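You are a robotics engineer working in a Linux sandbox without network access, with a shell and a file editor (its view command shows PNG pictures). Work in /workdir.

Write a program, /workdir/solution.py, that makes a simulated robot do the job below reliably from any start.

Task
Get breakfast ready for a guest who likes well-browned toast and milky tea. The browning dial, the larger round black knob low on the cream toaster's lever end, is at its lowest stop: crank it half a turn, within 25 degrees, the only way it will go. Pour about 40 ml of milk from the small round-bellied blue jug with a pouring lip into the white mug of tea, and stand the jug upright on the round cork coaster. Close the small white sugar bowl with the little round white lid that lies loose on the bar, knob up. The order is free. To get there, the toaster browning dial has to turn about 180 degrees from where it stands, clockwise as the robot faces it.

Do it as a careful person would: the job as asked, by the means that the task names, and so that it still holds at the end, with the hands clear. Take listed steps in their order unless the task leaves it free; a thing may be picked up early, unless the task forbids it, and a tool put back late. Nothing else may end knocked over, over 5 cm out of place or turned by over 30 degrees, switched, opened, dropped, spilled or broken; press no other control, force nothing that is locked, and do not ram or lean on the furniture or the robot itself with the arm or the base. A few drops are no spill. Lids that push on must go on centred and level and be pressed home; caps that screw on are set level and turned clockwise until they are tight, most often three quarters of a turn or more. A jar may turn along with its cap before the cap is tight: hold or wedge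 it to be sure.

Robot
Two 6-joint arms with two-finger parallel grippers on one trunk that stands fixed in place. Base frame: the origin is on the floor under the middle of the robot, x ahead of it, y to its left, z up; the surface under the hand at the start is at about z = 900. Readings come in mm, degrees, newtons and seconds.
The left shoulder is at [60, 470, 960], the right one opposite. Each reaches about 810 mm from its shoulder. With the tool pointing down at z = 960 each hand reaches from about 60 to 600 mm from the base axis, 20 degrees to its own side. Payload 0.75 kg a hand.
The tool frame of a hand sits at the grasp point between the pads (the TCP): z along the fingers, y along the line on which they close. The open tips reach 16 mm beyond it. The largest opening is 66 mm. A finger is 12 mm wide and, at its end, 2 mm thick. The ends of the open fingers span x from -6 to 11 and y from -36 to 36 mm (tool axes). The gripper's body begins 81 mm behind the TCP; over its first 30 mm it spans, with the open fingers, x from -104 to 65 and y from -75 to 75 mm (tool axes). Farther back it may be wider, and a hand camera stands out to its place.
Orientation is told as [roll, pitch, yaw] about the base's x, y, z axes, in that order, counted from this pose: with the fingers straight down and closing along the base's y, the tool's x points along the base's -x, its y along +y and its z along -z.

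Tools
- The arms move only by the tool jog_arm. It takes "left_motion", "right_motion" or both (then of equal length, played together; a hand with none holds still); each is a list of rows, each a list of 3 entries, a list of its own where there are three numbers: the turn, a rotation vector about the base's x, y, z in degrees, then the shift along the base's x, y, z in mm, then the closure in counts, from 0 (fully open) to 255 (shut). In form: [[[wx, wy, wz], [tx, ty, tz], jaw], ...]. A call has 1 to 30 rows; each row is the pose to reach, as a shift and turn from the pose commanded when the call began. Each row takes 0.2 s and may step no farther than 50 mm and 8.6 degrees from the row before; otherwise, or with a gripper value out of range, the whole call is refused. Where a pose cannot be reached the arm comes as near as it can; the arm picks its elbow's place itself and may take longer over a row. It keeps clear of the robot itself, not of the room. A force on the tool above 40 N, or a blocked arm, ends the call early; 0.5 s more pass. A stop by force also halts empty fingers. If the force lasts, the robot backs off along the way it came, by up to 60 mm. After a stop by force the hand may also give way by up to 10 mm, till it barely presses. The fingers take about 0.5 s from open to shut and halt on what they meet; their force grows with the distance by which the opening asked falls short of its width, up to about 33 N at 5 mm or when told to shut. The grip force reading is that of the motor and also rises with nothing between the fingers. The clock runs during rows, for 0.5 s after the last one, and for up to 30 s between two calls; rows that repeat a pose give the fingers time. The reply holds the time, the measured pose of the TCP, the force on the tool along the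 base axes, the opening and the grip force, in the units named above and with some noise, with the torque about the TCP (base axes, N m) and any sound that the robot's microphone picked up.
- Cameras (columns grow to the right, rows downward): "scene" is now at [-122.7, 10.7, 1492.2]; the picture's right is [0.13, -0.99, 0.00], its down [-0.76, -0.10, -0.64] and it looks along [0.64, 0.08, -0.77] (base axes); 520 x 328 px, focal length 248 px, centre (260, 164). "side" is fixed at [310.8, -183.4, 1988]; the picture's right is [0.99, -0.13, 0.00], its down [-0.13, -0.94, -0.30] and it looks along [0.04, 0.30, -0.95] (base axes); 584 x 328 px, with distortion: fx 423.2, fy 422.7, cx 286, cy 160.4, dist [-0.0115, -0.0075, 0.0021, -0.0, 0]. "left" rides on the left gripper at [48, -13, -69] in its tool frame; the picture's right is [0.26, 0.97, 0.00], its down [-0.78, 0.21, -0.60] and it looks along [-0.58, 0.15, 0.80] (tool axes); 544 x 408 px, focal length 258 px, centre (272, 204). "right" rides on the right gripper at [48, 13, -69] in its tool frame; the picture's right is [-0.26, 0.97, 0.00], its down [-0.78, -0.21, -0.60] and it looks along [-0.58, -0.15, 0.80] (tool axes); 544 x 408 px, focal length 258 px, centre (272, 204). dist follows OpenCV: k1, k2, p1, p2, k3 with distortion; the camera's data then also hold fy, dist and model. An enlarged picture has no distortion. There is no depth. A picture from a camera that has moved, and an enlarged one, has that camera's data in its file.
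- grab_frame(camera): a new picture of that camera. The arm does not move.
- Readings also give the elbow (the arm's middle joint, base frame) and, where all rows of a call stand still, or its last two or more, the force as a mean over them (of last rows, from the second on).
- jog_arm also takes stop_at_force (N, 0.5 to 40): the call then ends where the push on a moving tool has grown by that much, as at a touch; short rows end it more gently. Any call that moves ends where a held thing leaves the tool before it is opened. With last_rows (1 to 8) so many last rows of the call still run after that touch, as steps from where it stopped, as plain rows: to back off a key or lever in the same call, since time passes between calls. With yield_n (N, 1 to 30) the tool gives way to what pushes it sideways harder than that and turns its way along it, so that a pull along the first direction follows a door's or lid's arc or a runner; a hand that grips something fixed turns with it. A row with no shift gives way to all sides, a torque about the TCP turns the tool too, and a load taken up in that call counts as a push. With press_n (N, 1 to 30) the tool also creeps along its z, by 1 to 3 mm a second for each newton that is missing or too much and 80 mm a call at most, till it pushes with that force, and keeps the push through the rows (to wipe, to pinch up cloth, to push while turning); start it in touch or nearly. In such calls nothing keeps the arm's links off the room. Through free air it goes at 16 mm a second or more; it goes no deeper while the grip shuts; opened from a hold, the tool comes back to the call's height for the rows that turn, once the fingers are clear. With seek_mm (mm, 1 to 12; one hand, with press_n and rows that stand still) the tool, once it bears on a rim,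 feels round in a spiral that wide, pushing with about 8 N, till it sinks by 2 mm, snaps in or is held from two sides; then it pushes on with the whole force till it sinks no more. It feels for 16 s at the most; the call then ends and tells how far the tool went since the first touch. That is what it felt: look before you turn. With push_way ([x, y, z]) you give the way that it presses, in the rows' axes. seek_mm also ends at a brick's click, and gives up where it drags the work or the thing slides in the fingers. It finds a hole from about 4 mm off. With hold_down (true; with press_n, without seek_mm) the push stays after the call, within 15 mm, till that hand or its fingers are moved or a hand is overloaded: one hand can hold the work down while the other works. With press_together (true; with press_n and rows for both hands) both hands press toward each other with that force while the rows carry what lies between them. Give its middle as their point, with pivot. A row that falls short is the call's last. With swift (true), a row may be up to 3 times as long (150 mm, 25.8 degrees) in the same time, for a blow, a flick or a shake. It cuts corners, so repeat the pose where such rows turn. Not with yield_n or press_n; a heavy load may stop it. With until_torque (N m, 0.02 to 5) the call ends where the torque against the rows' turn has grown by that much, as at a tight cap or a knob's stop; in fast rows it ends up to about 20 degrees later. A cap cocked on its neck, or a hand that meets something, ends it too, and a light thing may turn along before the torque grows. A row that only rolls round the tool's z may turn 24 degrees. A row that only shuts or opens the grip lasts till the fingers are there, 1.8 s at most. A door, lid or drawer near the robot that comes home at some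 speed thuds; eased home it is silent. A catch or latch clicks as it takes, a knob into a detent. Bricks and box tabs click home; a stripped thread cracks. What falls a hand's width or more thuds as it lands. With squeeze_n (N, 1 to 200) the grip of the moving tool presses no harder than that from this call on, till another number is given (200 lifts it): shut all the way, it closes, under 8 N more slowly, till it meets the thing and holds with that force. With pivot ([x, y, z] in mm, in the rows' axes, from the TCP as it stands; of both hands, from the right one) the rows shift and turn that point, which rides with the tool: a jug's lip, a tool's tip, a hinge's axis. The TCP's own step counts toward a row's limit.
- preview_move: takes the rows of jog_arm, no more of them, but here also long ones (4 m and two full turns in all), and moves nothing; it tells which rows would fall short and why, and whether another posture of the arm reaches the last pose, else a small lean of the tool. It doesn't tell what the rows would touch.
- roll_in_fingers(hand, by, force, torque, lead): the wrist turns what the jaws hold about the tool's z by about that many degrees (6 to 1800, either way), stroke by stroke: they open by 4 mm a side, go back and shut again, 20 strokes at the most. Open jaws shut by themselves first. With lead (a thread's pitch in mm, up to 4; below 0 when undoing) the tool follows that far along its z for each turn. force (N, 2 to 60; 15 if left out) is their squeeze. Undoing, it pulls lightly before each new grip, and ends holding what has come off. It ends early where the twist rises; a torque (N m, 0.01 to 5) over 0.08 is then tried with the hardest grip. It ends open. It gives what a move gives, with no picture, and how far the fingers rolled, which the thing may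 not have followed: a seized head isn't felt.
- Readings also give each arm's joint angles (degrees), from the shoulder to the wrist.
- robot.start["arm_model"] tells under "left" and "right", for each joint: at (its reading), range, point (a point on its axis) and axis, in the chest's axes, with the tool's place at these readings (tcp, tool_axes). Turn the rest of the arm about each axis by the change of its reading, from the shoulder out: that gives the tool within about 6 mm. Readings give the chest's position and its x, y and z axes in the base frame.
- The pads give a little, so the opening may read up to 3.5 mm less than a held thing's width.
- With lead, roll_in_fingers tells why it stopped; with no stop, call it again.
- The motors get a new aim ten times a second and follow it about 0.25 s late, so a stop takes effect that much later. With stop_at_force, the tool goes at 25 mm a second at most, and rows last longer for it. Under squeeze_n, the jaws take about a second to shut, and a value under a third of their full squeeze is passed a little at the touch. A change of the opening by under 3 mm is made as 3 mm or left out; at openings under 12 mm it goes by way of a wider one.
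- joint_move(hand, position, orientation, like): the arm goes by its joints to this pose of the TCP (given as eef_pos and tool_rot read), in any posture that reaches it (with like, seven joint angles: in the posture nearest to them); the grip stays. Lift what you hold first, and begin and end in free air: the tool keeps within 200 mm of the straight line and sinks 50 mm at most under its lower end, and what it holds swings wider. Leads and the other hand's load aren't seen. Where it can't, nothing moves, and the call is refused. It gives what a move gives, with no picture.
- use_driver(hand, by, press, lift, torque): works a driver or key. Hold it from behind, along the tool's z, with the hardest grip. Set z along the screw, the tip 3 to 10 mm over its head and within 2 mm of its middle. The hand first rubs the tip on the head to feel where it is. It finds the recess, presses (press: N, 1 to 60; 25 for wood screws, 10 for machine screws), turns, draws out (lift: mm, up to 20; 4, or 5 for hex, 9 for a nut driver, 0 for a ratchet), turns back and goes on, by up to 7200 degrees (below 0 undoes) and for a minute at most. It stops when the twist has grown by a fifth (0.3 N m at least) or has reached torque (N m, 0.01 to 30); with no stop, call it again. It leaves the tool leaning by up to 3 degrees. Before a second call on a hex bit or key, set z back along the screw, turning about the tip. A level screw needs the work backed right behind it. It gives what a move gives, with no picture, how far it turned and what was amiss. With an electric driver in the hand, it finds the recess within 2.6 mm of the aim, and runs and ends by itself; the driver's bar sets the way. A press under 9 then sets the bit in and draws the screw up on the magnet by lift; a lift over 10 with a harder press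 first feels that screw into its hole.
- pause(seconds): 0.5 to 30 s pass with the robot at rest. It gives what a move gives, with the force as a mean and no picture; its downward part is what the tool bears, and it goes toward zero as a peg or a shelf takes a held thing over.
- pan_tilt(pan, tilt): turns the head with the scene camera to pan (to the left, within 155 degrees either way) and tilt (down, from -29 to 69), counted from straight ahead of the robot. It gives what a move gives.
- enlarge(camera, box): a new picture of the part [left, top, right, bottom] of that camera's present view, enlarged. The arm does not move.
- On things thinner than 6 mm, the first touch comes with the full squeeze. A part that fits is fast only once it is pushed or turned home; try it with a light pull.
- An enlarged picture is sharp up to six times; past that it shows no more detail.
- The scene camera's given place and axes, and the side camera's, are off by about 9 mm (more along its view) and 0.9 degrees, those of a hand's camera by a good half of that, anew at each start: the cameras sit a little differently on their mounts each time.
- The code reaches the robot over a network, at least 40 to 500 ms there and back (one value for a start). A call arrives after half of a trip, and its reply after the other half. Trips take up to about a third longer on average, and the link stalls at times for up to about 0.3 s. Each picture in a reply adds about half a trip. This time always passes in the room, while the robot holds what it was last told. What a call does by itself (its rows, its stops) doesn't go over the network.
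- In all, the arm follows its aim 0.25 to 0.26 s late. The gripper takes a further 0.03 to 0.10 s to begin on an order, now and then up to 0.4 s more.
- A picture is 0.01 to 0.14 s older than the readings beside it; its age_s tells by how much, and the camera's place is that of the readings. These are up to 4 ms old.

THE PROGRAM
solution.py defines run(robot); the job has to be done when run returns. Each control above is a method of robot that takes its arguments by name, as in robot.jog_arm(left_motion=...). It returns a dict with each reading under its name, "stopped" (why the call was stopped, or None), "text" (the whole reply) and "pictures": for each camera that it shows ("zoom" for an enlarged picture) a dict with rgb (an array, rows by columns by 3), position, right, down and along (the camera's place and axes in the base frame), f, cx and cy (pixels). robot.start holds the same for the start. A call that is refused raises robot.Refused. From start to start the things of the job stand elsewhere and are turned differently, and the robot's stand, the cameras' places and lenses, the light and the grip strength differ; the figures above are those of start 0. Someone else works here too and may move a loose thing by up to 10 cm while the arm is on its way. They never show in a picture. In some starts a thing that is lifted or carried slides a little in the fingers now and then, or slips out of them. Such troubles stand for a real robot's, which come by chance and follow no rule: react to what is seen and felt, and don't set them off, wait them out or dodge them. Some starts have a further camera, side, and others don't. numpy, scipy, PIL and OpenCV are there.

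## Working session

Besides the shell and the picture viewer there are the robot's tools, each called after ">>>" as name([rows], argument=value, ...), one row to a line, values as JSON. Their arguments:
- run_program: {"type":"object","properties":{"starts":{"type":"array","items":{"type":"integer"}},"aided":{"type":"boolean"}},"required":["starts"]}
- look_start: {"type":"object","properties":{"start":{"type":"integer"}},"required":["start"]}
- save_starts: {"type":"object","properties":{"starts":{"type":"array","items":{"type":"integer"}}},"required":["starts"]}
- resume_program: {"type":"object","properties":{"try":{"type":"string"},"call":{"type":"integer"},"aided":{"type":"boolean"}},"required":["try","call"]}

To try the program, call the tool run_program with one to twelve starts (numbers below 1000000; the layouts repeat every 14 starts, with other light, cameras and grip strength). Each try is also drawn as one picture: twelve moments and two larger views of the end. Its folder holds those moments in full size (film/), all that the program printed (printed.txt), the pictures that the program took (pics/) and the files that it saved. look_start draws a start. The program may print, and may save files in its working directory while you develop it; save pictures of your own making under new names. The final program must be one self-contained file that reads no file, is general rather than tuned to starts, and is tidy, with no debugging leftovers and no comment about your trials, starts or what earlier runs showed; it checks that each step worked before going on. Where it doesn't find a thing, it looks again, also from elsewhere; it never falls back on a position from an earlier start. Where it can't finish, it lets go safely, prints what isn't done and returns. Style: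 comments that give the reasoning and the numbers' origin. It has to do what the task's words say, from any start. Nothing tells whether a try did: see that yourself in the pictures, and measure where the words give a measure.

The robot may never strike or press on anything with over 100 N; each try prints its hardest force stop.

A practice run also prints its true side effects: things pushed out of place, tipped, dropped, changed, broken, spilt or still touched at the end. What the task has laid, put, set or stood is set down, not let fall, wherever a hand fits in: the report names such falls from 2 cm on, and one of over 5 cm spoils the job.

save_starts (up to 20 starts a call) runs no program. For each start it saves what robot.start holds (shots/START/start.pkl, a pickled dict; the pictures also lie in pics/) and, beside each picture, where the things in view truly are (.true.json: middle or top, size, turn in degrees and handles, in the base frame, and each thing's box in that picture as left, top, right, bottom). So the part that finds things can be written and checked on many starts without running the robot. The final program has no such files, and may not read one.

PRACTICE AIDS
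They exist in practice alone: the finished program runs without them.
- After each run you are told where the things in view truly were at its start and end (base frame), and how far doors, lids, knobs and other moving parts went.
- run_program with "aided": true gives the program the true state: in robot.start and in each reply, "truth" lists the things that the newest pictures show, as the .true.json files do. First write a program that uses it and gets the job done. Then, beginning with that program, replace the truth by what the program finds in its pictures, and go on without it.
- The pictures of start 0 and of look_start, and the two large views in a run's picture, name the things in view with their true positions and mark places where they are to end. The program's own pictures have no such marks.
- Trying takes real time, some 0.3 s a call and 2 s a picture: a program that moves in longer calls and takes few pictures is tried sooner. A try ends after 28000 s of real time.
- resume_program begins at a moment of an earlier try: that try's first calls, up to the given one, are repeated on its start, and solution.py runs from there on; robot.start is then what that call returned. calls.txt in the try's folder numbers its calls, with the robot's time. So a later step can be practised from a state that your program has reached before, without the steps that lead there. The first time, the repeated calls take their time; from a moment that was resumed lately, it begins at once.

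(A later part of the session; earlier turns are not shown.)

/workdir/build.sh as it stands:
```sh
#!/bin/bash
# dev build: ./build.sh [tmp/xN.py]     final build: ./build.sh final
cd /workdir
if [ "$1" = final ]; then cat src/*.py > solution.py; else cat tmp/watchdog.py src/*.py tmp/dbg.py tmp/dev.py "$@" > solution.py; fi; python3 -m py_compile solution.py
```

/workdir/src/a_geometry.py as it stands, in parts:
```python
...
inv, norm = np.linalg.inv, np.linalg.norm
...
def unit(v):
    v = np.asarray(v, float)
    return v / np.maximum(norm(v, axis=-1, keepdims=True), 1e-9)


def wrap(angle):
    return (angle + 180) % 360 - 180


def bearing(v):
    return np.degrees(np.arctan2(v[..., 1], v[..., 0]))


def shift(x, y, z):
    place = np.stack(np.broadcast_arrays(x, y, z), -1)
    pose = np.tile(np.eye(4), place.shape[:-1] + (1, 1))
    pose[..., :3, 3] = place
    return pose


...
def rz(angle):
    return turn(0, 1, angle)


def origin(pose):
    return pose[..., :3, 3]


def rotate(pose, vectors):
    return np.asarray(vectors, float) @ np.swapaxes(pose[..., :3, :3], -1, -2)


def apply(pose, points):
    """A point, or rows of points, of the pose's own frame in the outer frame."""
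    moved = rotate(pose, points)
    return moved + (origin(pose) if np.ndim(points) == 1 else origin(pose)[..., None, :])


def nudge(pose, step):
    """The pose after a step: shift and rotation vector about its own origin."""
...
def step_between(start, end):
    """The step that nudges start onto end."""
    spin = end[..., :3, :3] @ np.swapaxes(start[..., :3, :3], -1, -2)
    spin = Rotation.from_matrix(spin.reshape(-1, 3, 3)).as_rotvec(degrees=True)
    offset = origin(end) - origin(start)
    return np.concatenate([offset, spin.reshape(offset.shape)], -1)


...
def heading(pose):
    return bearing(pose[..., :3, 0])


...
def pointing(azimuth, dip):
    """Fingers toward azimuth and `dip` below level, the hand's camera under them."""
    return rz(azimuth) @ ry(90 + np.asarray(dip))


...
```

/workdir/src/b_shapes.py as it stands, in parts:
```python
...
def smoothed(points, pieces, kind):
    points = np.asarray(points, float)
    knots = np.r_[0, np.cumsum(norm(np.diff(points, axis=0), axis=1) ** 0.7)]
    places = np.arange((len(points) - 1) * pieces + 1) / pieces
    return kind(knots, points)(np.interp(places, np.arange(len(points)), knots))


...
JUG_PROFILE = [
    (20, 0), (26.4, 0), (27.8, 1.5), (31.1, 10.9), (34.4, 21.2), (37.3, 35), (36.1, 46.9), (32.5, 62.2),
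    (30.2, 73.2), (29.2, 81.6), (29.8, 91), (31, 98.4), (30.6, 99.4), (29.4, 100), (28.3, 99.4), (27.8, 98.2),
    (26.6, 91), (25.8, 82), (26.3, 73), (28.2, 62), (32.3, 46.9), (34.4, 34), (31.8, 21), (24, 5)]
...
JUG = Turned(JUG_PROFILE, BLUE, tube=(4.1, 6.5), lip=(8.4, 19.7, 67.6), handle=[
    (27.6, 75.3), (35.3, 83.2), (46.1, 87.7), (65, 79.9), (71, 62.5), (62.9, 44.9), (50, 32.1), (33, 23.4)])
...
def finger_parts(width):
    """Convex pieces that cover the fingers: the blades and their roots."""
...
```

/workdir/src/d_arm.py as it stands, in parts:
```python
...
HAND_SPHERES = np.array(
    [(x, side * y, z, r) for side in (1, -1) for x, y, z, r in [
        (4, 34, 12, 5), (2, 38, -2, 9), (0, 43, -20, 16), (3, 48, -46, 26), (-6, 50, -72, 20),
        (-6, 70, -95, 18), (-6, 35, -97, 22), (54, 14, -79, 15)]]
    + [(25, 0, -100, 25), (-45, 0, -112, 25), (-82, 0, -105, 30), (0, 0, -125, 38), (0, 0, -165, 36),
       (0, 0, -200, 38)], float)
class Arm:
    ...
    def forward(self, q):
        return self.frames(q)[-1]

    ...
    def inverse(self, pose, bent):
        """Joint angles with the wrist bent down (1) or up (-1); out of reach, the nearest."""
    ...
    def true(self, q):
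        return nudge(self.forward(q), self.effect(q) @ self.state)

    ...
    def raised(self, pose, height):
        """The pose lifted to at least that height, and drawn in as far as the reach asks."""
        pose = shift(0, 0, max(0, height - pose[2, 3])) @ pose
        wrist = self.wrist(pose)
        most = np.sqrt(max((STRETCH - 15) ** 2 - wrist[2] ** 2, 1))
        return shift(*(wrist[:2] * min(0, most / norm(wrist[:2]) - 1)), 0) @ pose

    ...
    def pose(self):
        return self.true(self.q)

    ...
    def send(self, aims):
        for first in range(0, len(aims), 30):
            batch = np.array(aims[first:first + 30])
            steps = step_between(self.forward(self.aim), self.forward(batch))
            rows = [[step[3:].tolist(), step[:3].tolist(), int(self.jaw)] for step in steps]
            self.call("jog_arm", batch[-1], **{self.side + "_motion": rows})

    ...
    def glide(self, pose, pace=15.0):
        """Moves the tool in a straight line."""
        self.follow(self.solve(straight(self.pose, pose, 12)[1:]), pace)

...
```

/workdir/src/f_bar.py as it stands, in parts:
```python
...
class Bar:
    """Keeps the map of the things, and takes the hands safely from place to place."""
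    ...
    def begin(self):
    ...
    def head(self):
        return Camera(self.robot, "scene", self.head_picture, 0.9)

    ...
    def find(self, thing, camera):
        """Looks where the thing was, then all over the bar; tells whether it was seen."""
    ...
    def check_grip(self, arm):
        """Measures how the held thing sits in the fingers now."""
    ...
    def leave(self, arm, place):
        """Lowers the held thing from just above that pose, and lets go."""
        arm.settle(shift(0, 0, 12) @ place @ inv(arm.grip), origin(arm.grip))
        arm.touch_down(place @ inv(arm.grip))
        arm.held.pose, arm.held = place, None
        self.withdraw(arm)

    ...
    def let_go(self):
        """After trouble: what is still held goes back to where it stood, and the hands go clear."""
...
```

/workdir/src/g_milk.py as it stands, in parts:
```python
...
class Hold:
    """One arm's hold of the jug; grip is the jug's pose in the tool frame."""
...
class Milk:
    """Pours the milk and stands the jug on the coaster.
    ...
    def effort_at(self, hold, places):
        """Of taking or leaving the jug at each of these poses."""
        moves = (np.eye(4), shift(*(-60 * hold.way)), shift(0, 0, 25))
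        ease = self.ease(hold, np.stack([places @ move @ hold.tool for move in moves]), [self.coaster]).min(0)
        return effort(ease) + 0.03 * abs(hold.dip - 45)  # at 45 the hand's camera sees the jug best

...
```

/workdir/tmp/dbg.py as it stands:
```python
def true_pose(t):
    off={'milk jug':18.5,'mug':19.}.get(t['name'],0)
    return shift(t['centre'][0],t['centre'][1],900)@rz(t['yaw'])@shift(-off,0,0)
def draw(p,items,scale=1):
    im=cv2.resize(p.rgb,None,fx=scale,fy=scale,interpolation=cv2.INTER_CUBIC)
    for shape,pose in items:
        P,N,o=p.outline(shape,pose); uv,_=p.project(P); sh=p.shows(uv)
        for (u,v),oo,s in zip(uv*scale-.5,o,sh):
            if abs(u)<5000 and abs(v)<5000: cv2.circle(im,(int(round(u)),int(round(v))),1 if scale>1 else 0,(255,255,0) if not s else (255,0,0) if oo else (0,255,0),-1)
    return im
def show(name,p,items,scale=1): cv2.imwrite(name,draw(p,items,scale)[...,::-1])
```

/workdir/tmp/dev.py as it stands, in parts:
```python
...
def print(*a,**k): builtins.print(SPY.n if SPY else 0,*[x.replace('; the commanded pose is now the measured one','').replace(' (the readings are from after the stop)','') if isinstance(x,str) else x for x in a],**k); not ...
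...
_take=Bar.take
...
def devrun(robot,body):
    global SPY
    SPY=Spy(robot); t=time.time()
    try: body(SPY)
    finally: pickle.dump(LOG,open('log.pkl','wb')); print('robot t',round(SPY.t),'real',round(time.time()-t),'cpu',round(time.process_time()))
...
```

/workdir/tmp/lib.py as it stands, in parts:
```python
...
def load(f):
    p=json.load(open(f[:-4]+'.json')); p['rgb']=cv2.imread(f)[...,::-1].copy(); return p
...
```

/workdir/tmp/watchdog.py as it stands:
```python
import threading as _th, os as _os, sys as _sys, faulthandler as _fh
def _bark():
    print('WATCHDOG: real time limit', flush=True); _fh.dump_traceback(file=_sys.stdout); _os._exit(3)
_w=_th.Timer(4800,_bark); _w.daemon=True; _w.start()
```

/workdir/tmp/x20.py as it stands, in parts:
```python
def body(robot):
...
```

```bash
cd /workdir && cat tmp/k10.py tmp/k11.py tmp/k7.py tmp/lib.py tmp/h1.py tmp/h8.py tmp/k9.py
```

```text
from k7 import *
for s in (15,17,21,22):
    print('start',s); prev=[]
    for d in walk(f'013_start{s}'):
        st=d['r']['stopped'] or ''; h=d['h']
        line=f"   {d['n']} t{d['r']['t']} {h} pos {d['r'][h+'_eef_pos']} w {d['w']} g {d['r'][h+'_gripper_force']}"
        if 'left the tool' in st:
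            print('\n'.join(prev[-2:])); k=int(st.split('row ')[1].split()[0]); a=d['arm']
            A=origin(a.forward(np.vstack([d['aim0'],d['aims'][:k]])))
            print(line,'DROP row',k,[l for l in d['r']['text'].split('\n') if 'heard' in l],'aim steps',[tuple(x) for x in np.diff(A,axis=0).round().astype(int).tolist()][-7:])
        prev.append(line)
import re,glob,numpy as np
for s in ['011_start0','011_start9','011_start11']+['013_start%d'%s for s in (15,16,17,18,19,20,21,22,24,26,27)]:
    n=0; out=[]; takes=0
    for l in open(f'../runs/{s}/detail.txt'):
        takes+='grip vs plan' in l
        if 'check_grip' in l:
            v=np.array(l.split('[')[1].strip(']\n').split(),float); n+=1
            if np.linalg.norm(v[:3])>2.2 or np.linalg.norm(v[3:])>1.8: out.append(f"{l.split()[0]} {l.split()[2]} {l.split()[5]} {v.tolist()}")
    print(s,'lifts',takes,'checks',n); print('\n'.join('      '+o for o in out[:7]))
from lib import *
def walk(run):
    L=logof(run); s=int(run.split('start')[1])
    class R: start=pickle.load(open(f'/workdir/shots/{s%14}/start.pkl','rb'))
    A={h:Arm(R,h) for h in ('left','right')}; cmd={}
    for e in L:
        if e[0]!='call' or e[2] not in('joint_move','jog_arm'): continue
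        _,n,name,k,r=e
        if name=='joint_move':
            h=k['hand']; P=shift(*k['position']); P[:3,:3]=Rotation.from_euler('xyz',k['orientation'],degrees=True).as_matrix(); aims=[P@DOWN]; a0=None
        else:
            h='left' if 'left_motion' in k else 'right'; a0=cmd.get(h)
            aims=[nudge(a0,row[1]+row[0]) for row in k[h+'_motion']] if a0 is not None else None
        a=A[h]; q0=a.q; a.read(r)
        qa=a.inverse(np.array(aims),a.bent) if aims else None
        qa0=a.inverse(a0,a.bent) if a0 is not None else None
        cmd[h]=None if r['stopped'] or not aims else aims[-1]
        yield dict(n=n,h=h,name=name,q0=q0,q=a.q,aims=qa,aim0=qa0,r=r,span=norm(a.wrist(a.reading)),F=np.array(r[h+'_force']),M=np.array(r[h+'_moment']),w=r[h+'_width'],arm=a)
if __name__=='__main__':
  for s in (15,18,20,21,22,24,26):
    last=-9; c=0
    for d in walk(f'013_start{s}'):
        st=d['r']['stopped']
        if st and 'force' in st:
            if d['n']-last>3 and c<5 and d['aims'] is not None:
                c+=1; k=int(st.split('row ')[1].split()[0])-1; A=np.vstack([d['aim0'],d['aims']]); 
                print(s,d['n'],'row',k+1,'/',len(d['aims']),'span %.0f'%d['span'],'q23',d['q'][1:3].round(),'aim step',(A[k+1]-A[max(k-1,0)])[1:3].round(1),'lag0',(d['q0']-d['aim0'])[1:3].round(1),'q-aim',(d['q']-A[k+1])[1:3].round(1),'F',d['F'].round())
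            last=d['n']
import sys, json, glob, pickle, time
for _f in sorted(glob.glob('/workdir/src/[a-y]_*.py')): exec(compile(open(_f).read(),_f,'exec'))
np.set_printoptions(suppress=True,linewidth=200,precision=2)
def load(f):
    p=json.load(open(f[:-4]+'.json')); p['rgb']=cv2.imread(f)[...,::-1].copy(); return p
def truth(s):
    T={}
    for f in glob.glob(f'/workdir/shots/{s%14}/pics/*.true.json'):
        for t in json.load(open(f))['things']: T.setdefault(t['name'],t)
    return T
exec(open('/workdir/tmp/dbg.py').read())
def logof(run): return pickle.load(open(f'/workdir/runs/{run}/log.pkl','rb'))
def fits(L,name=None):
    calls={e[1]:e for e in L if e[0]=='call'}
    for e in L:
        if e[0]=='fit' and name in (None,e[2]):
            pics=calls[e[1]][4]['pictures']
            if not pics: continue
            d=list(pics.values())[0]; p=Picture(d,e[4]); p.hidden=np.unpackbits(e[5])[:p.hidden.size].reshape(p.hidden.shape)
            yield e[1],p,e[6],e[7],e[8],e[9]
def plot(series,title='',W=520,H=400,line=False):
    im=np.full((H,W,3),255,np.uint8); X=np.concatenate([s[0] for s in series]); Y=np.concatenate([s[1] for s in series])
    x0,x1,y0,y1=X.min(),X.max()+1e-6,Y.min(),Y.max()+1e-6
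    f=lambda x,y:(int(45+(x-x0)/(x1-x0)*(W-60)),int(H-25-(y-y0)/(y1-y0)*(H-45)))
    def ticks(a,b):
        st=10**np.floor(np.log10((b-a)/4)); st*=[1,2,5,10][np.searchsorted([1.5,3,7],(b-a)/5/st)]; return np.arange(np.ceil(a/st),b/st)*st
    for t in ticks(x0,x1): cv2.line(im,f(t,y0),f(t,y1),(225,)*3); cv2.putText(im,'%g'%t,(f(t,y0)[0]-10,H-8),0,.38,(0,0,0))
    for t in ticks(y0,y1): cv2.line(im,f(x0,t),f(x1,t),(225,)*3); cv2.putText(im,'%.3g'%t,(3,f(x0,t)[1]+4),0,.38,(0,0,0))
    for x,y,c,fill in series:
        if line and len(x)>1: cv2.polylines(im,[np.array([f(a,b) for a,b in zip(x,y)])],False,c,1,cv2.LINE_AA)
        if fill is not None:
            for a,b in zip(x,y): cv2.circle(im,f(a,b),3,c,-1 if fill else 1,cv2.LINE_AA)
    cv2.putText(im,title,(60,14),0,.5,(0,0,0)); return im
def tile(ims,cols,name='m.png'):
    H=max(a.shape[0] for a in ims); W=max(a.shape[1] for a in ims); ims=[np.pad(a,((0,H-a.shape[0]),(0,W-a.shape[1]),(0,0))) for a in ims]
    while len(ims)%cols: ims.append(0*ims[0])
    cv2.imwrite(name,np.vstack([np.hstack(ims[i:i+cols]) for i in range(0,len(ims),cols)])[...,::-1])
from lib import *
def fake(s):
    class R: start=pickle.load(open(f'/workdir/shots/{s%14}/start.pkl','rb'))
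    bar=Bar(R); T=truth(s)
    for t,n in zip(bar.things,('mug','milk jug','sugar bowl','toaster browning dial','sugar bowl lid','coaster')):
        t.pose=true_pose(T[n]) if t is not bar.toaster else shift(T[n]['centre'][0]+6,T[n]['centre'][1],900)
    return bar
if __name__=='__main__':
  phi=np.arange(-50,61,10)
  print(phi)
  for s in (0,1,2,3,5,7):
    bar=fake(s); arm=bar.arms[0]
    for d in (25,30):
      tools=bar.toaster.pose@shift(0,0,38)@rx(phi)@shift(-2.5,0,1)@pointing(0,d)@shift(1.1,0,-16)
      for bent in (1,-1):
        q=arm.solve(tools,bent)
        print(s,d,bent,'slack',arm.slack(q).round().astype(int),'q4',q[:,3].round().astype(int),'q6',q[:,5].round().astype(int)[[0,5,-1]])
      c,r=arm.spheres(q); print('   floor',(c[:,:,2]-r-900).min(1).round())
from h1 import *
for s in map(int,sys.argv[1:]) if sys.argv[1:] else range(14):
    bar=fake(s); m=Milk(bar); out=[]; t0=time.time()
    for t in bar.things: t.seen=True
    for step in range(5):
        if m.enough() and apart(bar.jug.pose,bar.coaster.pose)<5: break
        P=m.places(); after,before=m.outlook(P)
        E=[m.effort_at(h,bar.jug.pose[None])[0] for h in m.holds]
        E2=[f+min(m.options(h,P,after,before)) if f<1000 else np.inf for h,f in zip(m.holds,E)]
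        i=np.argmin(E2); h=m.holds[i]; now,later=m.options(h,P,after,before); po=now<later+1
        row=m.effort_at(h,P); k=(row+(after if po else before)).argmin()
        out.append(f"{h.arm.side[0]} {h.dip}/{h.aside} e{E[i]:.1f} "+("pour(%.1f az%d sk%d) "%m.best_pour(h) if po else "")+f"-> {origin(P[k]).round().astype(int)} e{row[k]:.1f}")
        bar.jug.pose=P[k]
        if po: m.poured=40
    print(s,len(P)//24,'%.0fs'%(time.time()-t0),' | '.join(out),flush=True)
from h1 import *
for s in range(14):
    bar=fake(s); m=Milk(bar); out=[]
    for t in bar.things: t.seen=True
    for t0,skews in ((42,(0,10,20,28)),(48,(0,10,20)),(48,(0,10,20,28)),(48,(28,35))):
      best={}
      for h in m.holds:
        if abs(h.aside)>90: continue
        az,sk=grid(np.arange(0,360,10),np.sign(h.aside)*np.array(skews)).T
        jugs=np.stack([pouring(bar.mug.pose,az,sk,t) for t in (t0,58,68,80)])
        q=h.arm.solve(jugs@h.tool,1); span=norm(h.arm.wrist(jugs@h.tool),axis=-1).max(0)
        handle = apply(bar.mug.pose, [(46, 0, 78), (58, 0, 77), (68, 0, 66)])
        centres = apply(jugs, bar.jug.spheres[:, :3])
        oh = (norm(centres[..., None, :] - handle, axis=-1).min(-1) - bar.jug.spheres[:, 3]).min(-1).min(0)
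        ok=(np.minimum(q-LOWEST,HIGHEST-q).min(-1).min(0)>5)&(abs(q[...,4]).min(0)>12)&(bar.clearance(h.arm,q,h.grip,bar.jug,[bar.mug]).min(0)>15)&(oh>14)
        span[~ok]=999; i=span.argmin(); best[h]=(span[i],h.arm.side[0],h.dip,h.aside,az[i],sk[i])
      b=min(best.values()); out.append('%d %s %d/%d az%d sk%d'%b)
    print(s,[int(apart(bar.mug.pose,a.shoulder)) for a in bar.arms],' | '.join(out))
```

```bash
cd /workdir/tmp && python3 k11.py 2>&1 | cut -c1-150; python3 k10.py 2>&1 | cut -c1-260
```

```text
011_start0 lifts 2 checks 17

011_start9 lifts 3 checks 19

011_start11 lifts 4 checks 26

013_start15 lifts 12 checks 55
      358 JUG q0.91 [1.5, 1.0, -0.2, 1.7, -1.5, 1.4]
      515 JUG q0.92 [3.4, 1.6, -2.2, -0.0, -2.5, -2.0]
      534 JUG q0.86 [2.4, -2.1, 0.2, -1.3, -2.2, 1.1]
      707 JUG q0.95 [3.4, 0.5, -1.6, -0.2, -2.2, -1.2]
      717 JUG q0.95 [4.2, 2.3, -2.9, -0.8, -2.2, -3.1]
      753 JUG q0.85 [2.8, 3.4, 0.9, 3.0, -2.2, 1.0]
013_start16 lifts 3 checks 21
      106 JUG q0.92 [2.4, 3.4, -1.5, 2.4, -1.0, 1.3]
013_start17 lifts 8 checks 36
      235 JUG q0.94 [0.2, 1.4, -0.2, 0.4, 0.4, -1.8]
      270 JUG q0.74 [0.6, -3.3, -0.3, -2.2, -0.9, 0.6]
      318 JUG q0.36 [5.3, 2.2, -0.1, 1.1, -2.4, -1.6]
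      318 JUG q0.92 [12.6, 1.7, -6.3, -0.1, -9.5, -2.9]
      328 JUG q0.92 [2.8, 5.9, 1.5, 4.2, -2.1, 0.1]
      497 JUG q0.92 [-5.2, -3.3, -0.4, -2.7, 3.3, -1.3]
013_start18 lifts 8 checks 42
      101 JUG q0.85 [2.7, -0.3, -0.4, -0.4, -1.8, -1.0]
      172 JUG q0.89 [6.7, 0.3, -1.2, -0.3, -3.9, -2.6]
      199 JUG q0.84 [3.3, -0.0, -0.4, -0.3, -1.8, -1.4]
      243 JUG q0.90 [4.7, 0.1, -0.5, -0.2, -2.8, -1.9]
      253 JUG q0.85 [4.8, 0.8, -3.8, -0.8, -4.7, -2.1]
      305 JUG q0.93 [1.5, 1.2, 0.2, 1.9, -2.3, 2.8]
      331 JUG q0.70 [3.4, 0.4, -1.2, 0.2, -5.0, -2.0]
013_start19 lifts 3 checks 25

013_start20 lifts 4 checks 31
      123 JUG q0.84 [2.9, -1.2, -1.0, -0.5, -1.9, 1.1]
013_start21 lifts 11 checks 42
      149 JUG q0.87 [9.9, 0.3, 0.2, 0.1, -6.5, 0.7]
      182 JUG q0.86 [-0.7, -0.3, -0.2, -1.1, -0.8, 2.3]
      228 JUG q0.87 [5.0, -5.3, -2.4, -4.4, -4.1, -1.2]
      236 JUG q0.91 [3.2, -2.6, -1.0, -1.9, -1.7, -1.6]
      294 JUG q0.87 [-1.9, -2.1, 0.1, -2.4, 1.1, 1.8]
      325 JUG q0.86 [-0.3, -1.3, 0.4, -2.3, -0.1, 1.8]
      328 JUG q0.64 [-3.3, 1.4, 2.8, 0.9, 2.5, -0.9]
013_start22 lifts 8 checks 44
      103 JUG q0.90 [2.5, 1.6, 0.3, 1.7, -1.5, 1.3]
      131 JUG q0.69 [3.7, 0.8, -2.3, 0.1, -2.8, -2.0]
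      206 JUG q0.89 [1.5, 1.3, 1.1, 1.4, -3.5, -2.7]
      252 JUG q0.68 [-2.6, 0.3, 1.2, -0.0, 0.2, -0.5]
      357 JUG q0.96 [-0.9, 2.1, 0.4, 0.1, 0.4, 0.4]
      557 JUG q0.81 [-2.3, 0.3, 0.9, 1.3, 0.8, -1.4]
013_start24 lifts 2 checks 18

013_start26 lifts 4 checks 24
      221 JUG q0.98 [1.7, 2.5, 0.9, 2.6, -2.6, -2.5]
013_start27 lifts 4 checks 27
      96 JUG q0.95 [-0.2, -0.3, 0.3, -0.4, 0.1, 2.6]
start 15
   275 t321.4 right pos [453.9, -34.2, 995.6] w 59.9 g 33.4
   277 t323.4 right pos [451.1, -33.2, 1014.9] w 59.9 g 33.6
   279 t325.2 right pos [449.6, -33.6, 1034.8] w 0.0 g 24.1 DROP row 2 [] aim steps [(-2, 0, 5), (0, -1, 10)]
   663 t794.8 right pos [461.1, -37.6, 992.0] w 59.1 g 32.9
   665 t796.8 right pos [459.4, -39.1, 1009.8] w 59.1 g 33.2
   667 t799.2 right pos [458.4, -40.1, 1078.6] w 0.0 g 25.5 DROP row 7 [] aim steps [(-2, 0, 5), (0, -1, 10), (-1, -1, 15), (0, -1, 13), (1, 2, 2), (1, 2, 2), (0, -1, 15)]
start 17
   365 t490.3 left pos [361.4, -47.1, 996.4] w 58.0 g 29.2
   367 t492.4 left pos [361.3, -45.5, 1014.2] w 58.0 g 29.0
   369 t496.9 left pos [389.4, 36.2, 1056.4] w 0.0 g 22.4 DROP row 15 [] aim steps [(3, 7, -1), (2, 8, -1), (2, 8, -1), (2, 9, -1), (1, 9, -1), (1, 10, -1), (1, 10, -1)]
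   421 t543.4 right pos [547.5, -283.7, 937.3] w 65.9 g 0.1
   423 t545.4 right pos [548.8, -283.5, 937.9] w 18.5 g 29.3
   425 t548.0 right pos [549.1, -284.2, 960.6] w 0.0 g 20.2 DROP row 5 [] aim steps [(0, 0, 11), (0, 0, 18), (0, 0, 7), (0, 0, 4), (0, 0, 2)]
start 21
   90 t139.6 left pos [358.1, 71.3, 993.6] w 59.4 g 22.8
   92 t141.9 left pos [357.1, 72.8, 1009.1] w 59.4 g 22.8
   94 t145.0 left pos [357.1, 73.1, 1071.8] w 0.0 g 17.4 DROP row 5 [] aim steps [(0, 1, 4), (0, 1, 10), (-1, 1, 15), (-1, 1, 15), (0, 1, 15)]
   291 t439.5 left pos [353.0, 64.3, 992.2] w 59.1 g 22.7
   293 t442.0 left pos [352.0, 66.5, 1008.8] w 58.1 g 20.9
   295 t445.4 left pos [351.8, 67.8, 1082.6] w 0.0 g 18.1 DROP row 6 [] aim steps [(0, 2, 4), (0, 0, 10), (-1, 1, 15), (-1, 1, 15), (-1, 1, 15), (-1, 1, 15)]
   425 t621.0 left pos [346.5, 45.9, 992.3] w 59.4 g 23.1
   427 t623.4 left pos [346.1, 48.0, 1006.6] w 59.1 g 23.2
   429 t627.0 left pos [346.0, 50.3, 1114.6] w 0.0 g 16.1 DROP row 8 [] aim steps [(0, 1, 10), (-1, 1, 15), (-1, 1, 15), (-1, 1, 15), (-1, 1, 15), (-1, 1, 15), (-1, 1, 15)]
   551 t797.8 left pos [337.8, 27.4, 991.0] w 58.6 g 23.3
   553 t800.4 left pos [337.7, 29.8, 1006.7] w 58.6 g 22.8
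   555 t803.8 left pos [336.0, 30.8, 1096.1] w 0.0 g 17.5 DROP row 7 [] aim steps [(0, 2, 4), (0, 1, 10), (-1, 1, 15), (-1, 1, 15), (0, 1, 15), (0, 1, 15), (0, 1, 15)]
   585 t840.3 left pos [331.3, 4.4, 991.4] w 59.4 g 23.1
   587 t842.7 left pos [330.1, 5.3, 1006.7] w 59.4 g 22.5
   589 t845.8 left pos [328.3, 6.0, 1077.4] w 0.0 g 16.1 DROP row 6 [] aim steps [(-2, 1, 3), (-1, 0, 10), (-1, 1, 15), (-1, 1, 15), (-1, 1, 15), (-1, 1, 15)]
   623 t886.2 left pos [325.0, -7.6, 991.1] w 59.1 g 22.9
   625 t888.6 left pos [323.7, -5.6, 1005.9] w 59.1 g 23.0
   627 t892.2 left pos [321.5, -6.8, 1104.2] w 0.0 g 18.1 DROP row 8 [] aim steps [(0, 1, 10), (-1, 1, 15), (-1, 1, 15), (-1, 1, 15), (-1, 1, 15), (-1, 1, 15), (0, 1, 14)]
start 22
   356 t508.1 right pos [382.9, -49.5, 985.1] w 58.7 g 32.7
   358 t510.0 right pos [380.7, -49.3, 1000.9] w 58.7 g 32.8
   360 t513.0 right pos [377.5, -48.0, 1095.7] w 0.0 g 25.8 DROP row 7 [] aim steps [(-1, 0, 4), (0, 0, 10), (-1, -1, 15), (-1, -1, 15), (-1, -1, 15), (-1, -1, 15), (-1, -1, 15)]
```

```bash
cd /workdir && grep -E 'check_grip|>>|set_jaw 255|STOPPED' runs/014_start5/detail.txt | cut -c1-170; python3 -c "
import json
for t in json.load(open('shots/5/pics/000_scene.true.json'))['things']:
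    if 'jug' in t['name'] or 'lid' in t['name']: print(t)
"
```

```text
30 set_jaw 255 59.8
31   fit JUG hand check_grip q0.97 s0.40 z0.2 [-0.2 -0.3  0.1 -0.   0.  -0.3]
33   fit JUG hand check_grip q0.96 s0.40 z0.0 [ 0. -0.  0.  0. -0. -0.]
35   fit JUG hand check_grip q0.96 s0.40 z0.0 [ 0.1  0.  -0.   0.  -0.1 -0. ]
37   fit JUG hand check_grip q0.96 s0.40 z0.0 [ 0.1  0.1 -0.   0.1 -0.1  0. ]
39   fit JUG hand check_grip q0.96 s0.39 z0.0 [ 0.1  0.1 -0.   0.1 -0.1  0. ]
49 >> 0 left -47 59.8 z: 0.1mm 0.1deg w59.8 x: 0.0mm 0.1deg w59.8 y: 0.0mm 0.1deg w59.8
61 set_jaw 255 58.5
62   fit JUG hand check_grip q0.92 s0.40 z0.5 [-0.4 -0.7  0.4 -0.2 -0.3  0. ]
64   fit JUG hand check_grip q0.91 s0.40 z0.1 [ 0.  -0.3  0.   0.  -0.  -0. ]
66   fit JUG hand check_grip q0.91 s0.39 z0.1 [-0.1 -0.2 -0.   0.   0.1 -0.1]
68   fit JUG hand check_grip q0.58 s0.39 z0.8 [-1.8  3.   0.5  1.9  1.  -0.2]
70   fit JUG hand check_grip q0.63 s0.42 z1.9 [ 1.5  3.1 -1.5  2.7 -2.4 -0.9]
81 >> 1 left -25 58.5 z: 0.2mm 0.1deg w58.5 x: 0.6mm 2.2deg w57.1 y: 3.0mm 3.7deg w57.1
95 set_jaw 255 59.2
96   fit JUG hand check_grip q0.96 s0.38 z0.3 [-0.7  0.5  0.3  0.1  0.2 -0.2]
98   fit JUG hand check_grip q0.96 s0.38 z0.1 [ 0.1  0.   0.  -0.  -0.  -0.1]
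99 STOPPED stopped in row 4 (left hand): the held thing left the tool; the commanded pose is now the measured one
99 >> 2 left -47 59.2 | in z the left arm was stopped: stopped in row 4 (left hand): the held thing
131 set_jaw 255 13.9
131 >> 3 right 0 | in take the fingers closed to 13.9 mm, which doesn't fit the jug
149 set_jaw 255 59.2
150   fit JUG hand check_grip q0.96 s0.41 z0.3 [-0.  -0.3  0.3 -0.   0.2 -0.4]
152   fit JUG hand check_grip q0.33 s0.39 z1.0 [ 3.  -0.3 -1.6 -0.1 -1.9  0.1]
152   fit JUG hand check_grip q0.95 s0.42 z3.0 [  5.6   9.5 -14.4   6.9  -5.5  -1. ]
154   fit JUG hand check_grip q0.91 s0.42 z2.4 [-2.4  2.  -4.   0.7  2.4  0.9]
156   fit JUG hand check_grip q0.93 s0.41 z0.3 [ 0.3  0.8 -0.2  0.3  0.   0.3]
158   fit JUG hand check_grip q0.90 s0.42 z0.1 [-0.2  0.1 -0.1  0.1  0.2 -0.2]
168 >> 4 left -47 59.2 z: 4.6mm 2.7deg w60.9 x: 0.5mm 0.4deg w60.9 y: 0.2mm 0.3deg w60.9
180 set_jaw 255 58.5
181   fit JUG hand check_grip q0.92 s0.40 z0.4 [-0.5 -0.4  0.1 -0.3 -0.1 -0.1]
183   fit JUG hand check_grip q0.30 s0.40 z1.5 [ 4.1  0.1 -2.2  1.  -2.3  0.7]
183   fit JUG hand check_grip q0.98 s0.45 z3.6 [  5.    5.6 -18.1   3.7  -3.7   5.3]
185   fit JUG hand check_grip q0.97 s0.45 z0.1 [-0.1  0.1 -0.2  0.1  0.1  0.1]
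187   fit JUG hand check_grip q0.95 s0.46 z1.0 [-0.7  1.8 -0.7  1.6 -0.2  0.8]
189   fit JUG hand check_grip q0.94 s0.46 z0.2 [-0.2 -0.3 -0.  -0.1  0.1  0.5]
192 STOPPED stopped in row 1 (left hand): the held thing left the tool; the commanded pose is now the measured one
192 >> 5 left -25 60.5 z: 0.3mm 0.1deg w61.2 x: 1.8mm 1.7deg w60.9 y: 0.1mm 0.5deg w60.9 | in down the left arm was stopped: stopped in row 1 (left hand): the held thing
206 >> robot t 278 real 514 cpu 31
{'name': 'sugar bowl lid', 'centre': [470.0, -245.0, 918.0], 'size': [78.0, 78.0, 36.0], 'yaw': -132.0, 'tilt': 0, 'foot_top_z': [900.0, 936.0], 'handles': [[470.0, -245.0, 932.0]], 'box': [378, 197, 401, 215]}
{'name': 'milk jug', 'centre': [414.0, 157.0, 950.0], 'size': [115.0, 75.0, 100.0], 'yaw': -90.0, 'tilt': 0, 'foot_top_z': [900.0, 1000.0], 'handles': [[414.0, 104.0, 964.0]], 'box': [267, 164, 296, 192]}
```

```bash
cd /workdir/tmp && cat > m1.py <<'EOF'
from lib import *
from scipy.spatial import ConvexHull
def hulls(w): return [ConvexHull(p).equations for p in finger_parts(w)]
HO,HC=hulls(66),hulls(58)
handle=JUG.skins[1].reshape(-1,3)[::2]; body=JUG.skins[0].reshape(-1,3)
ang=abs(wrap(bearing(body)-180)); r=norm(body[:,:2],axis=1)
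prof=smoothed(JUG_PROFILE,5,PchipInterpolator); r0=np.repeat(prof[:,0],73)
lip=body[(r-r0>1.0)]; plain=body[(body[:,2]>45)&(r-r0<=1.0)][::1]
handle=handle[norm(handle[:,:2],axis=1)>32]
def dist(H,P): return min((P@e[:,:3].T+e[:,3]).max(1).min() for e in H)
def sph(P): 
    S=HAND_SPHERES[12:]; S=np.vstack([HAND_SPHERES[[4,5,6,7,12,13,14,15]],HAND_SPHERES[16:]]); return (norm(P[:,None]-S[:,:3],axis=-1)-S[:,3]).min()
def tool(dip,aside,h,d): return shift(0,0,h)@pointing(180+aside,dip)@shift(-3,0,d)
face=np.array([(9,16),(-1,16),(-23,-45),(22,-45)],np.float32)
def margins(dip,h,d):
    T=inv(tool(dip,0,h,d)); out=[]
    line=np.c_[np.zeros((40,2)),np.linspace(60,98.4,40)]
    for g in ((0,0,-1),(-.707,0,-.707),(-1,0,0)):
        for m in range(60):
            P=apply(T,line+m*np.array(g))[:,[0,2]]
            if not any(cv2.pointPolygonTest(face,tuple(map(float,p)),False)>0 for p in P): break
        out.append(m)
    return out
def clear(dip,aside,h,d):
    T=tool(dip,aside,h,d); way=pointing(180+aside,min(dip,38))[:3,2]
    hl=np.vstack([handle,lip]); c=dist(HC,apply(inv(T),hl)); b=9
    for s in (0,5,10,15,20,30,45):
        I=inv(shift(*(-s*way))@T); c=min(c,dist(HO,apply(I,hl))); b=min(b,dist(HO,apply(I,plain)))
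    return c,b,sph(apply(inv(T),np.vstack([hl,plain[::5]])))
if __name__=='__main__':
  print('now')
  for dip,a in ((55,0),(55,25),(55,48),(55,140),(45,0),(45,25),(45,47),(45,140),(35,0),(35,30),(25,0),(25,22)):
    print(dip,a,margins(dip,89,-2),np.array(clear(dip,a,89,-2)))
  for dip in (25,35,45,55,65,75):
    M={(h,d):margins(dip,h,d) for h in range(76,96,2) for d in range(-4,20,3)}
    order=sorted(M,key=lambda k:-(min(M[k][0],30)+0.5*min(M[k][1],26)+0.3*min(M[k][2],20)))
    for a in (0,15,25,35,42,47,52,133,140,160,180):
        for k in order:
            c=clear(dip,a,*k)
            if c[0]>=2.5 and c[1]>1.8 and c[2]>5: print(dip,a,k,M[k],np.array(c),flush=True); break
EOF
time python3 m1.py; python3 k9.py
```

```text
now
55 0 [22, 16, 12] [17.7   2.52 33.59]
55 25 [22, 16, 12] [ 8.56  2.52 35.72]
55 48 [22, 16, 12] [ 0.57  2.74 43.14]
55 140 [22, 16, 12] [ 1.92  2.52 40.24]
45 0 [20, 18, 13] [16.71  2.42 24.57]
45 25 [20, 18, 13] [ 7.73  2.42 27.92]
45 47 [20, 18, 13] [ 0.57  2.44 38.58]
45 140 [20, 18, 13] [ 2.05  2.38 36.57]
35 0 [19, 20, 14] [15.46  2.21 16.25]
35 30 [19, 20, 14] [ 1.83  2.21 24.7 ]
25 0 [19, 20, 15] [15.06  2.26  9.52]
25 22 [19, 20, 15] [ 5.39  2.27 12.71]
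25 0 (78, -1) [30, 22, 16] [17.46  2.01  7.35]
25 15 (78, -1) [30, 22, 16] [10.94  2.01  6.34]
25 25 (78, 8) [32, 33, 24] [2.73 2.03 6.03]
25 140 (76, 8) [34, 33, 24] [ 3.84  1.82 16.94]
25 160 (76, 8) [34, 33, 24] [10.91  1.82 20.3 ]
25 180 (76, 8) [34, 33, 24] [20.6   1.82 24.53]
35 0 (80, 5) [30, 28, 20] [17.1   1.94  6.15]
35 15 (80, 5) [30, 28, 20] [11.97  1.94  5.02]
35 25 (78, 11) [33, 35, 25] [3.71 1.85 6.09]
35 35 (92, -4) [16, 16, 13] [ 3.06  1.98 32.11]
35 140 (78, 11) [33, 35, 25] [ 4.01  1.85 15.76]
35 160 (78, 11) [33, 35, 25] [11.04  1.85 19.79]
35 180 (78, 11) [33, 35, 25] [20.62  1.85 22.12]
45 0 (84, 11) [29, 31, 22] [17.39  2.07  9.  ]
45 15 (84, 11) [29, 31, 22] [10.88  2.07  7.66]
45 25 (84, 17) [30, 37, 26] [5.77 1.84 7.3 ]
45 35 (92, 8) [20, 28, 20] [ 3.3   2.22 27.15]
45 42 (88, -4) [21, 16, 12] [ 2.58  2.48 39.44]
45 140 (84, 17) [30, 37, 26] [ 3.98  1.84 17.87]
45 160 (84, 17) [30, 37, 26] [10.99  1.84 21.44]
45 180 (84, 17) [30, 37, 26] [20.5   1.84 19.99]
55 0 (90, 14) [25, 29, 21] [17.49  1.85 18.98]
55 15 (90, 14) [25, 29, 21] [10.78  1.85 17.79]
55 25 (90, 14) [25, 29, 21] [ 7.03  1.85 20.84]
55 35 (90, 14) [25, 29, 21] [ 3.62  1.85 26.59]
55 42 (86, -1) [25, 17, 12] [ 3.54  2.13 39.68]
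55 140 (90, 14) [25, 29, 21] [ 3.27  1.85 28.25]
55 160 (90, 14) [25, 29, 21] [10.04  1.85 29.69]
55 180 (90, 14) [25, 29, 21] [19.57  1.85 29.7 ]
65 0 (94, 11) [24, 22, 15] [17.35  1.99 34.57]
65 15 (94, 11) [24, 22, 15] [10.72  1.99 33.45]
65 25 (94, 11) [24, 22, 15] [ 6.95  1.99 35.49]
65 35 (94, 11) [24, 22, 15] [ 3.44  1.99 38.04]
65 42 (86, -1) [28, 15, 10] [ 2.9   1.94 41.44]
65 160 (94, 11) [24, 22, 15] [ 9.27  1.99 36.56]
65 180 (94, 11) [24, 22, 15] [18.71  1.99 36.66]
75 0 (94, 8) [29, 17, 13] [17.54  1.98 41.85]
75 15 (94, 8) [29, 17, 13] [11.51  1.98 41.85]
75 25 (94, 8) [29, 17, 13] [ 7.46  1.98 41.85]
75 35 (94, 8) [29, 17, 13] [ 3.7   1.98 41.85]
75 42 (90, -1) [24, 13, 10] [ 2.51  2.69 46.46]
75 160 (94, 8) [29, 17, 13] [ 8.74  1.98 41.85]
75 180 (94, 8) [29, 17, 13] [18.09  1.98 41.85]
0 [622, 670] 519 l 45/47 az220 sk28 | 531 l 45/47 az220 sk20 | 511 l 45/-47 az60 sk-28 | 496 l 45/47 az210 sk35
1 [777, 640] 536 r 45/-47 az130 sk-28 | 547 r 45/-47 az130 sk-20 | 528 r 45/47 az290 sk28 | 513 r 45/-47 az140 sk-35
2 [841, 612] 510 r 45/47 az290 sk28 | 521 r 45/47 az290 sk20 | 502 r 45/-47 az130 sk-28 | 486 r 45/47 az280 sk35
3 [708, 541] 448 r 45/-47 az140 sk-28 | 459 r 45/-47 az140 sk-20 | 439 r 45/47 az300 sk28 | 423 r 45/-47 az150 sk-35
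4 [864, 676] 568 r 45/47 az290 sk28 | 580 r 45/47 az290 sk20 | 561 r 45/-47 az130 sk-28 | 546 r 45/47 az280 sk35
5 [622, 774] 520 l 45/47 az230 sk28 | 531 l 45/47 az230 sk20 | 511 l 45/-47 az70 sk-28 | 496 l 45/47 az220 sk35
6 [650, 751] 544 l 45/-47 az60 sk-28 | 555 l 45/-47 az60 sk-20 | 536 l 45/47 az220 sk28 | 521 l 45/-47 az70 sk-35
7 [646, 824] 543 l 45/47 az240 sk28 | 552 l 45/47 az230 sk20 | 534 l 45/47 az230 sk28 | 518 l 45/-47 az80 sk-35
8 [731, 665] 558 r 45/47 az300 sk28 | 569 r 45/47 az300 sk20 | 550 r 45/-47 az140 sk-28 | 535 r 45/47 az290 sk35
9 [770, 575] 478 r 45/-47 az130 sk-28 | 489 r 45/-47 az130 sk-20 | 469 r 45/47 az290 sk28 | 453 r 45/-47 az140 sk-35
10 [689, 742] 580 l 45/47 az220 sk28 | 591 l 45/47 az220 sk20 | 573 l 45/47 az220 sk28 | 557 l 45/-47 az70 sk-35
11 [795, 686] 577 r 45/-47 az130 sk-28 | 589 r 45/-47 az130 sk-20 | 570 r 45/47 az290 sk28 | 554 r 45/-47 az140 sk-35
12 [711, 681] 572 r 45/-47 az140 sk-28 | 584 r 45/-47 az140 sk-20 | 565 r 45/47 az300 sk28 | 550 r 45/47 az290 sk35
13 [686, 533] 441 r 45/-47 az140 sk-28 | 452 r 45/-47 az140 sk-20 | 432 r 45/47 az300 sk28 | 416 r 45/-47 az150 sk-35
real	0m43.882s
user	0m43.658s
sys	0m0.094s
```

```bash
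cd /workdir && cat > tmp/x21.py <<'EOF'
def body(robot):
    bar=Bar(robot); milk=Milk(bar); bar.begin(); jug=bar.jug
    for dip,h,d in ((45,89,-2),(45,84,-2),(45,79,-2),(45,93,11),(45,89,11),(45,86,11),(45,83,11),(35,84,5),(35,80,5),(25,79,-1),(55,90,14)):
        if not jug.seen: print('jug lost'); break
        H=[]
        for arm in bar.arms:
            for a in (0,15,-15,180,160,-160):
                hold=Hold(arm,dip,a,inv(shift(0,0,h)@pointing(180+a,dip)@shift(-3,0,d))); hold.way=hold.tool[:3,2]; H.append(hold)
        e=[milk.effort_at(k,jug.pose[None])[0] for k in H]
        if min(e)>30: print('no hold',dip); continue
        hold=H[np.argmin(e)]; arm=hold.arm; phase='take'; out=[]
        try:
            _take(bar,arm,jug,lambda: jug.pose@hold.tool, rotate(jug.pose,hold.way),(50,65))
            T=inv(arm.grip); p=apply(T,[3,0,-d]); out+=['w',arm.width,'at',rotate(rz(-180-hold.aside),p)]
            arm.glide(shift(0,0,45)@arm.pose,10); P=arm.pose
            for phase,ang in (('+',40),('-',0)):
                g=arm.grip; arm.glide(nudge(P,np.r_[0,0,0,ang*np.cross([0,0,1],unit(P[:3,2]*[1,1,0]))]),15)
                a0=arm.aim; up=arm.inverse(shift(0,0,20)@arm.forward(a0),1); arm.send([up,up,a0,a0]*3)
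                bar.check_grip(arm)
                s=step_between(inv(g),inv(arm.grip)); out.append(f'{phase}: {norm(s[:3]):.1f}mm {norm(s[3:]):.1f}deg w{arm.width}')
            phase='down'; arm.glide(shift(0,0,20)@bar.taken_from@inv(arm.grip),10); bar.leave(arm,bar.taken_from)
            print((dip,h,d),arm.side,hold.aside,*out)
        except Trouble as t:
            print((dip,h,d),arm.side,hold.aside,*out,'| in',phase,str(t)[:70]); bar.let_go()
        bar.find(jug,bar.head())
def run(robot): devrun(robot,body)
EOF
./build.sh tmp/x21.py
```

```text
(no output)
```

>>> run_program(starts=[0], aided=true)

```text
start 0: the program ran to its end; ended at 553 s after 419 calls; force stops 0; side effects: none; picture: runs/015_start0/film.png
truly, at the start (base frame, mm): sugar bowl lid middle [525.0, -84.0, 918.0], turned -172.0 degrees; sugar bowl middle [348.0, -21.0, 932.0], turned 54.0 degrees; toaster browning dial middle [582.0, 350.0, 938.0], turned to 0.0 degrees (shut 0.0, open 250.0); milk jug middle [361.0, 245.0, 950.0], turned 147.0 degrees; mug middle [495.0, 50.0, 947.0], turned 116.0 degrees; coaster middle [386.0, 408.0, 903.0], turned -71.0 degrees; slice of bread middle [439.0, -430.0, 913.0]; side plate middle [440.0, -430.0, 910.0], turned -90.0 degrees; tealight middle [610.0, -510.0, 908.0], turned -90.0 degrees; toaster cancel button middle [585.0, 410.0, 938.0], slid to -0.0 (shut 0.0, open 2.0)
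truly, at the end (base frame, mm): sugar bowl lid middle [525.0, -84.0, 918.0], turned -172.0 degrees; sugar bowl middle [348.0, -21.0, 932.0], turned 54.0 degrees; toaster browning dial middle [582.0, 350.0, 938.0], turned to 0.0 degrees (shut 0.0, open 250.0); milk jug middle [372.0, 225.0, 950.0], turned 134.0 degrees; mug middle [495.0, 50.0, 947.0], turned 116.0 degrees; coaster middle [386.0, 408.0, 903.0], turned -71.0 degrees; slice of bread middle [439.0, -430.0, 913.0]; side plate middle [440.0, -430.0, 910.0], turned -90.0 degrees; tealight middle [610.0, -510.0, 908.0], turned -90.0 degrees
truly, parts that move: toaster browning dial turns from 0 (shut) to 250 (open) degrees: 0 at the start, 0 to 0 on the way, 0 at the end; toaster cancel button slides from 0 (shut) to 2 (open) mm: -0 at the start, -0 to -0 on the way, -0 at the end; toaster lever slides from 0 (shut) to 76 (open) mm: -0 at the start, -0 to -0 on the way, -0 at the end; top bar drawer slides from 0 (shut) to 390 (open) mm: 0 at the start, 0 to 0 on the way, 0 at the end; dial turns from 0 (shut) to 355 (open) degrees: 0 at the start, 0 to 0 on the way, 0 at the end
57 (45, 89, -2) left 15 w 58.6 at [ 0.8 -0.4 89.8] +: 0.3mm 0.6deg w58.6 -: 0.3mm 0.4deg w58.6
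94 (45, 84, -2) left 15 w 57.3 at [ 0.4 -0.  85.4] +: 2.9mm 3.1deg w57.3 -: 2.6mm 3.3deg w57.3
131 (45, 79, -2) left 15 w 57.9 at [ 2.1  0.1 80.5] +: 7.2mm 12.9deg w55.4 -: 0.4mm 0.7deg w55.4
168 (45, 93, 11) left -15 w 55.2 at [ 2.5 -0.1 92.5] +: 0.3mm 0.3deg w55.2 -: 0.3mm 0.5deg w55.0
200 (45, 89, 11) left -15 w 54.6 at [ 3.1 -1.4 89.2] +: 1.8mm 0.9deg w54.6 -: 0.9mm 0.7deg w54.6
243 (45, 86, 11) left -15 w 53.8 at [ 2.7 -1.5 87.6] +: 4.4mm 5.8deg w53.8 -: 1.6mm 1.1deg w53.6
281 (45, 83, 11) left -15 w 53.0 at [ 3.1 -1.6 85.7] +: 0.6mm 0.8deg w53.0 -: 0.8mm 0.6deg w53.0
317 (35, 84, 5) left -15 w 56.3 at [ 3.7 -0.7 84.7] +: 1.9mm 1.9deg w54.9 -: 0.7mm 0.7deg w54.9
349 (35, 80, 5) left -15 w 60.0 at [ 1.8 -0.2 79.4] +: 0.3mm 1.3deg w54.1 -: 1.1mm 2.2deg w54.1
381 (25, 79, -1) left -15 w 60.2 at [ 2.3 -0.3 78.3] +: 1.0mm 2.4deg w59.2 -: 0.5mm 0.7deg w59.2
417 (55, 90, 14) left 0 w 54.1 at [ 5.1  0.7 97. ] +: 6.4mm 1.7deg w54.1 -: 0.2mm 0.1deg w54.1
419 robot t 552 real 794 cpu 42
```

```bash
cd /workdir && cat > tmp/x22.py <<'EOF'
def body(robot):
    bar=Bar(robot); milk=Milk(bar); bar.begin(); jug=bar.jug
    for trial in range(7):
        if not jug.seen: print('jug lost'); break
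        H=[]
        for dip,h,d in ((45,86,12),(35,83,7)):
          for arm in bar.arms:
            for a in (0,22,-22,180,160,-160,142,-142):
                hold=Hold(arm,dip,a,inv(shift(0,0,h)@pointing(180+a,dip)@shift(-3,0,d))); hold.way=hold.tool[:3,2]; H.append(hold)
        e=[milk.effort_at(k,jug.pose[None])[0] for k in H]
        if min(e)>30: print('no hold'); break
        hold=H[np.argmin(e)]; arm=hold.arm; phase='take'; out=[]; p0=origin(jug.pose)
        def state():
            s=step_between(hold.tool,inv(arm.grip)); return f'| {rotate(rz(-180-hold.aside),s[:3]).round()} {norm(s[3:]):.0f}d w{arm.width}'
        try:
            _take(bar,arm,jug,lambda: jug.pose@hold.tool, rotate(jug.pose,hold.way),(48,65)); out.append(state())
            phase='up'; arm.glide(arm.raised(shift(0,0,100)@arm.pose,0)); bar.check_grip(arm); out.append(state())
            phase='down'; arm.glide(shift(0,0,25)@bar.taken_from@inv(arm.grip)); bar.check_grip(arm); out.append(state()); bar.leave(arm,bar.taken_from)
        except Trouble as t:
            out+=['| in',phase,'z%.0f'%(arm.pose[2,3]-985),str(t)[-90:-45]]; bar.let_go()
        bar.find(jug,bar.head())
        print(arm.side[0],hold.dip,hold.aside,*out,'moved',rotate(rz(-180-hold.aside-heading(jug.pose)),origin(jug.pose)-p0)[:2].round())
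def run(robot): devrun(robot,body)
EOF
./build.sh tmp/x22.py
```

```text
(no output)
```

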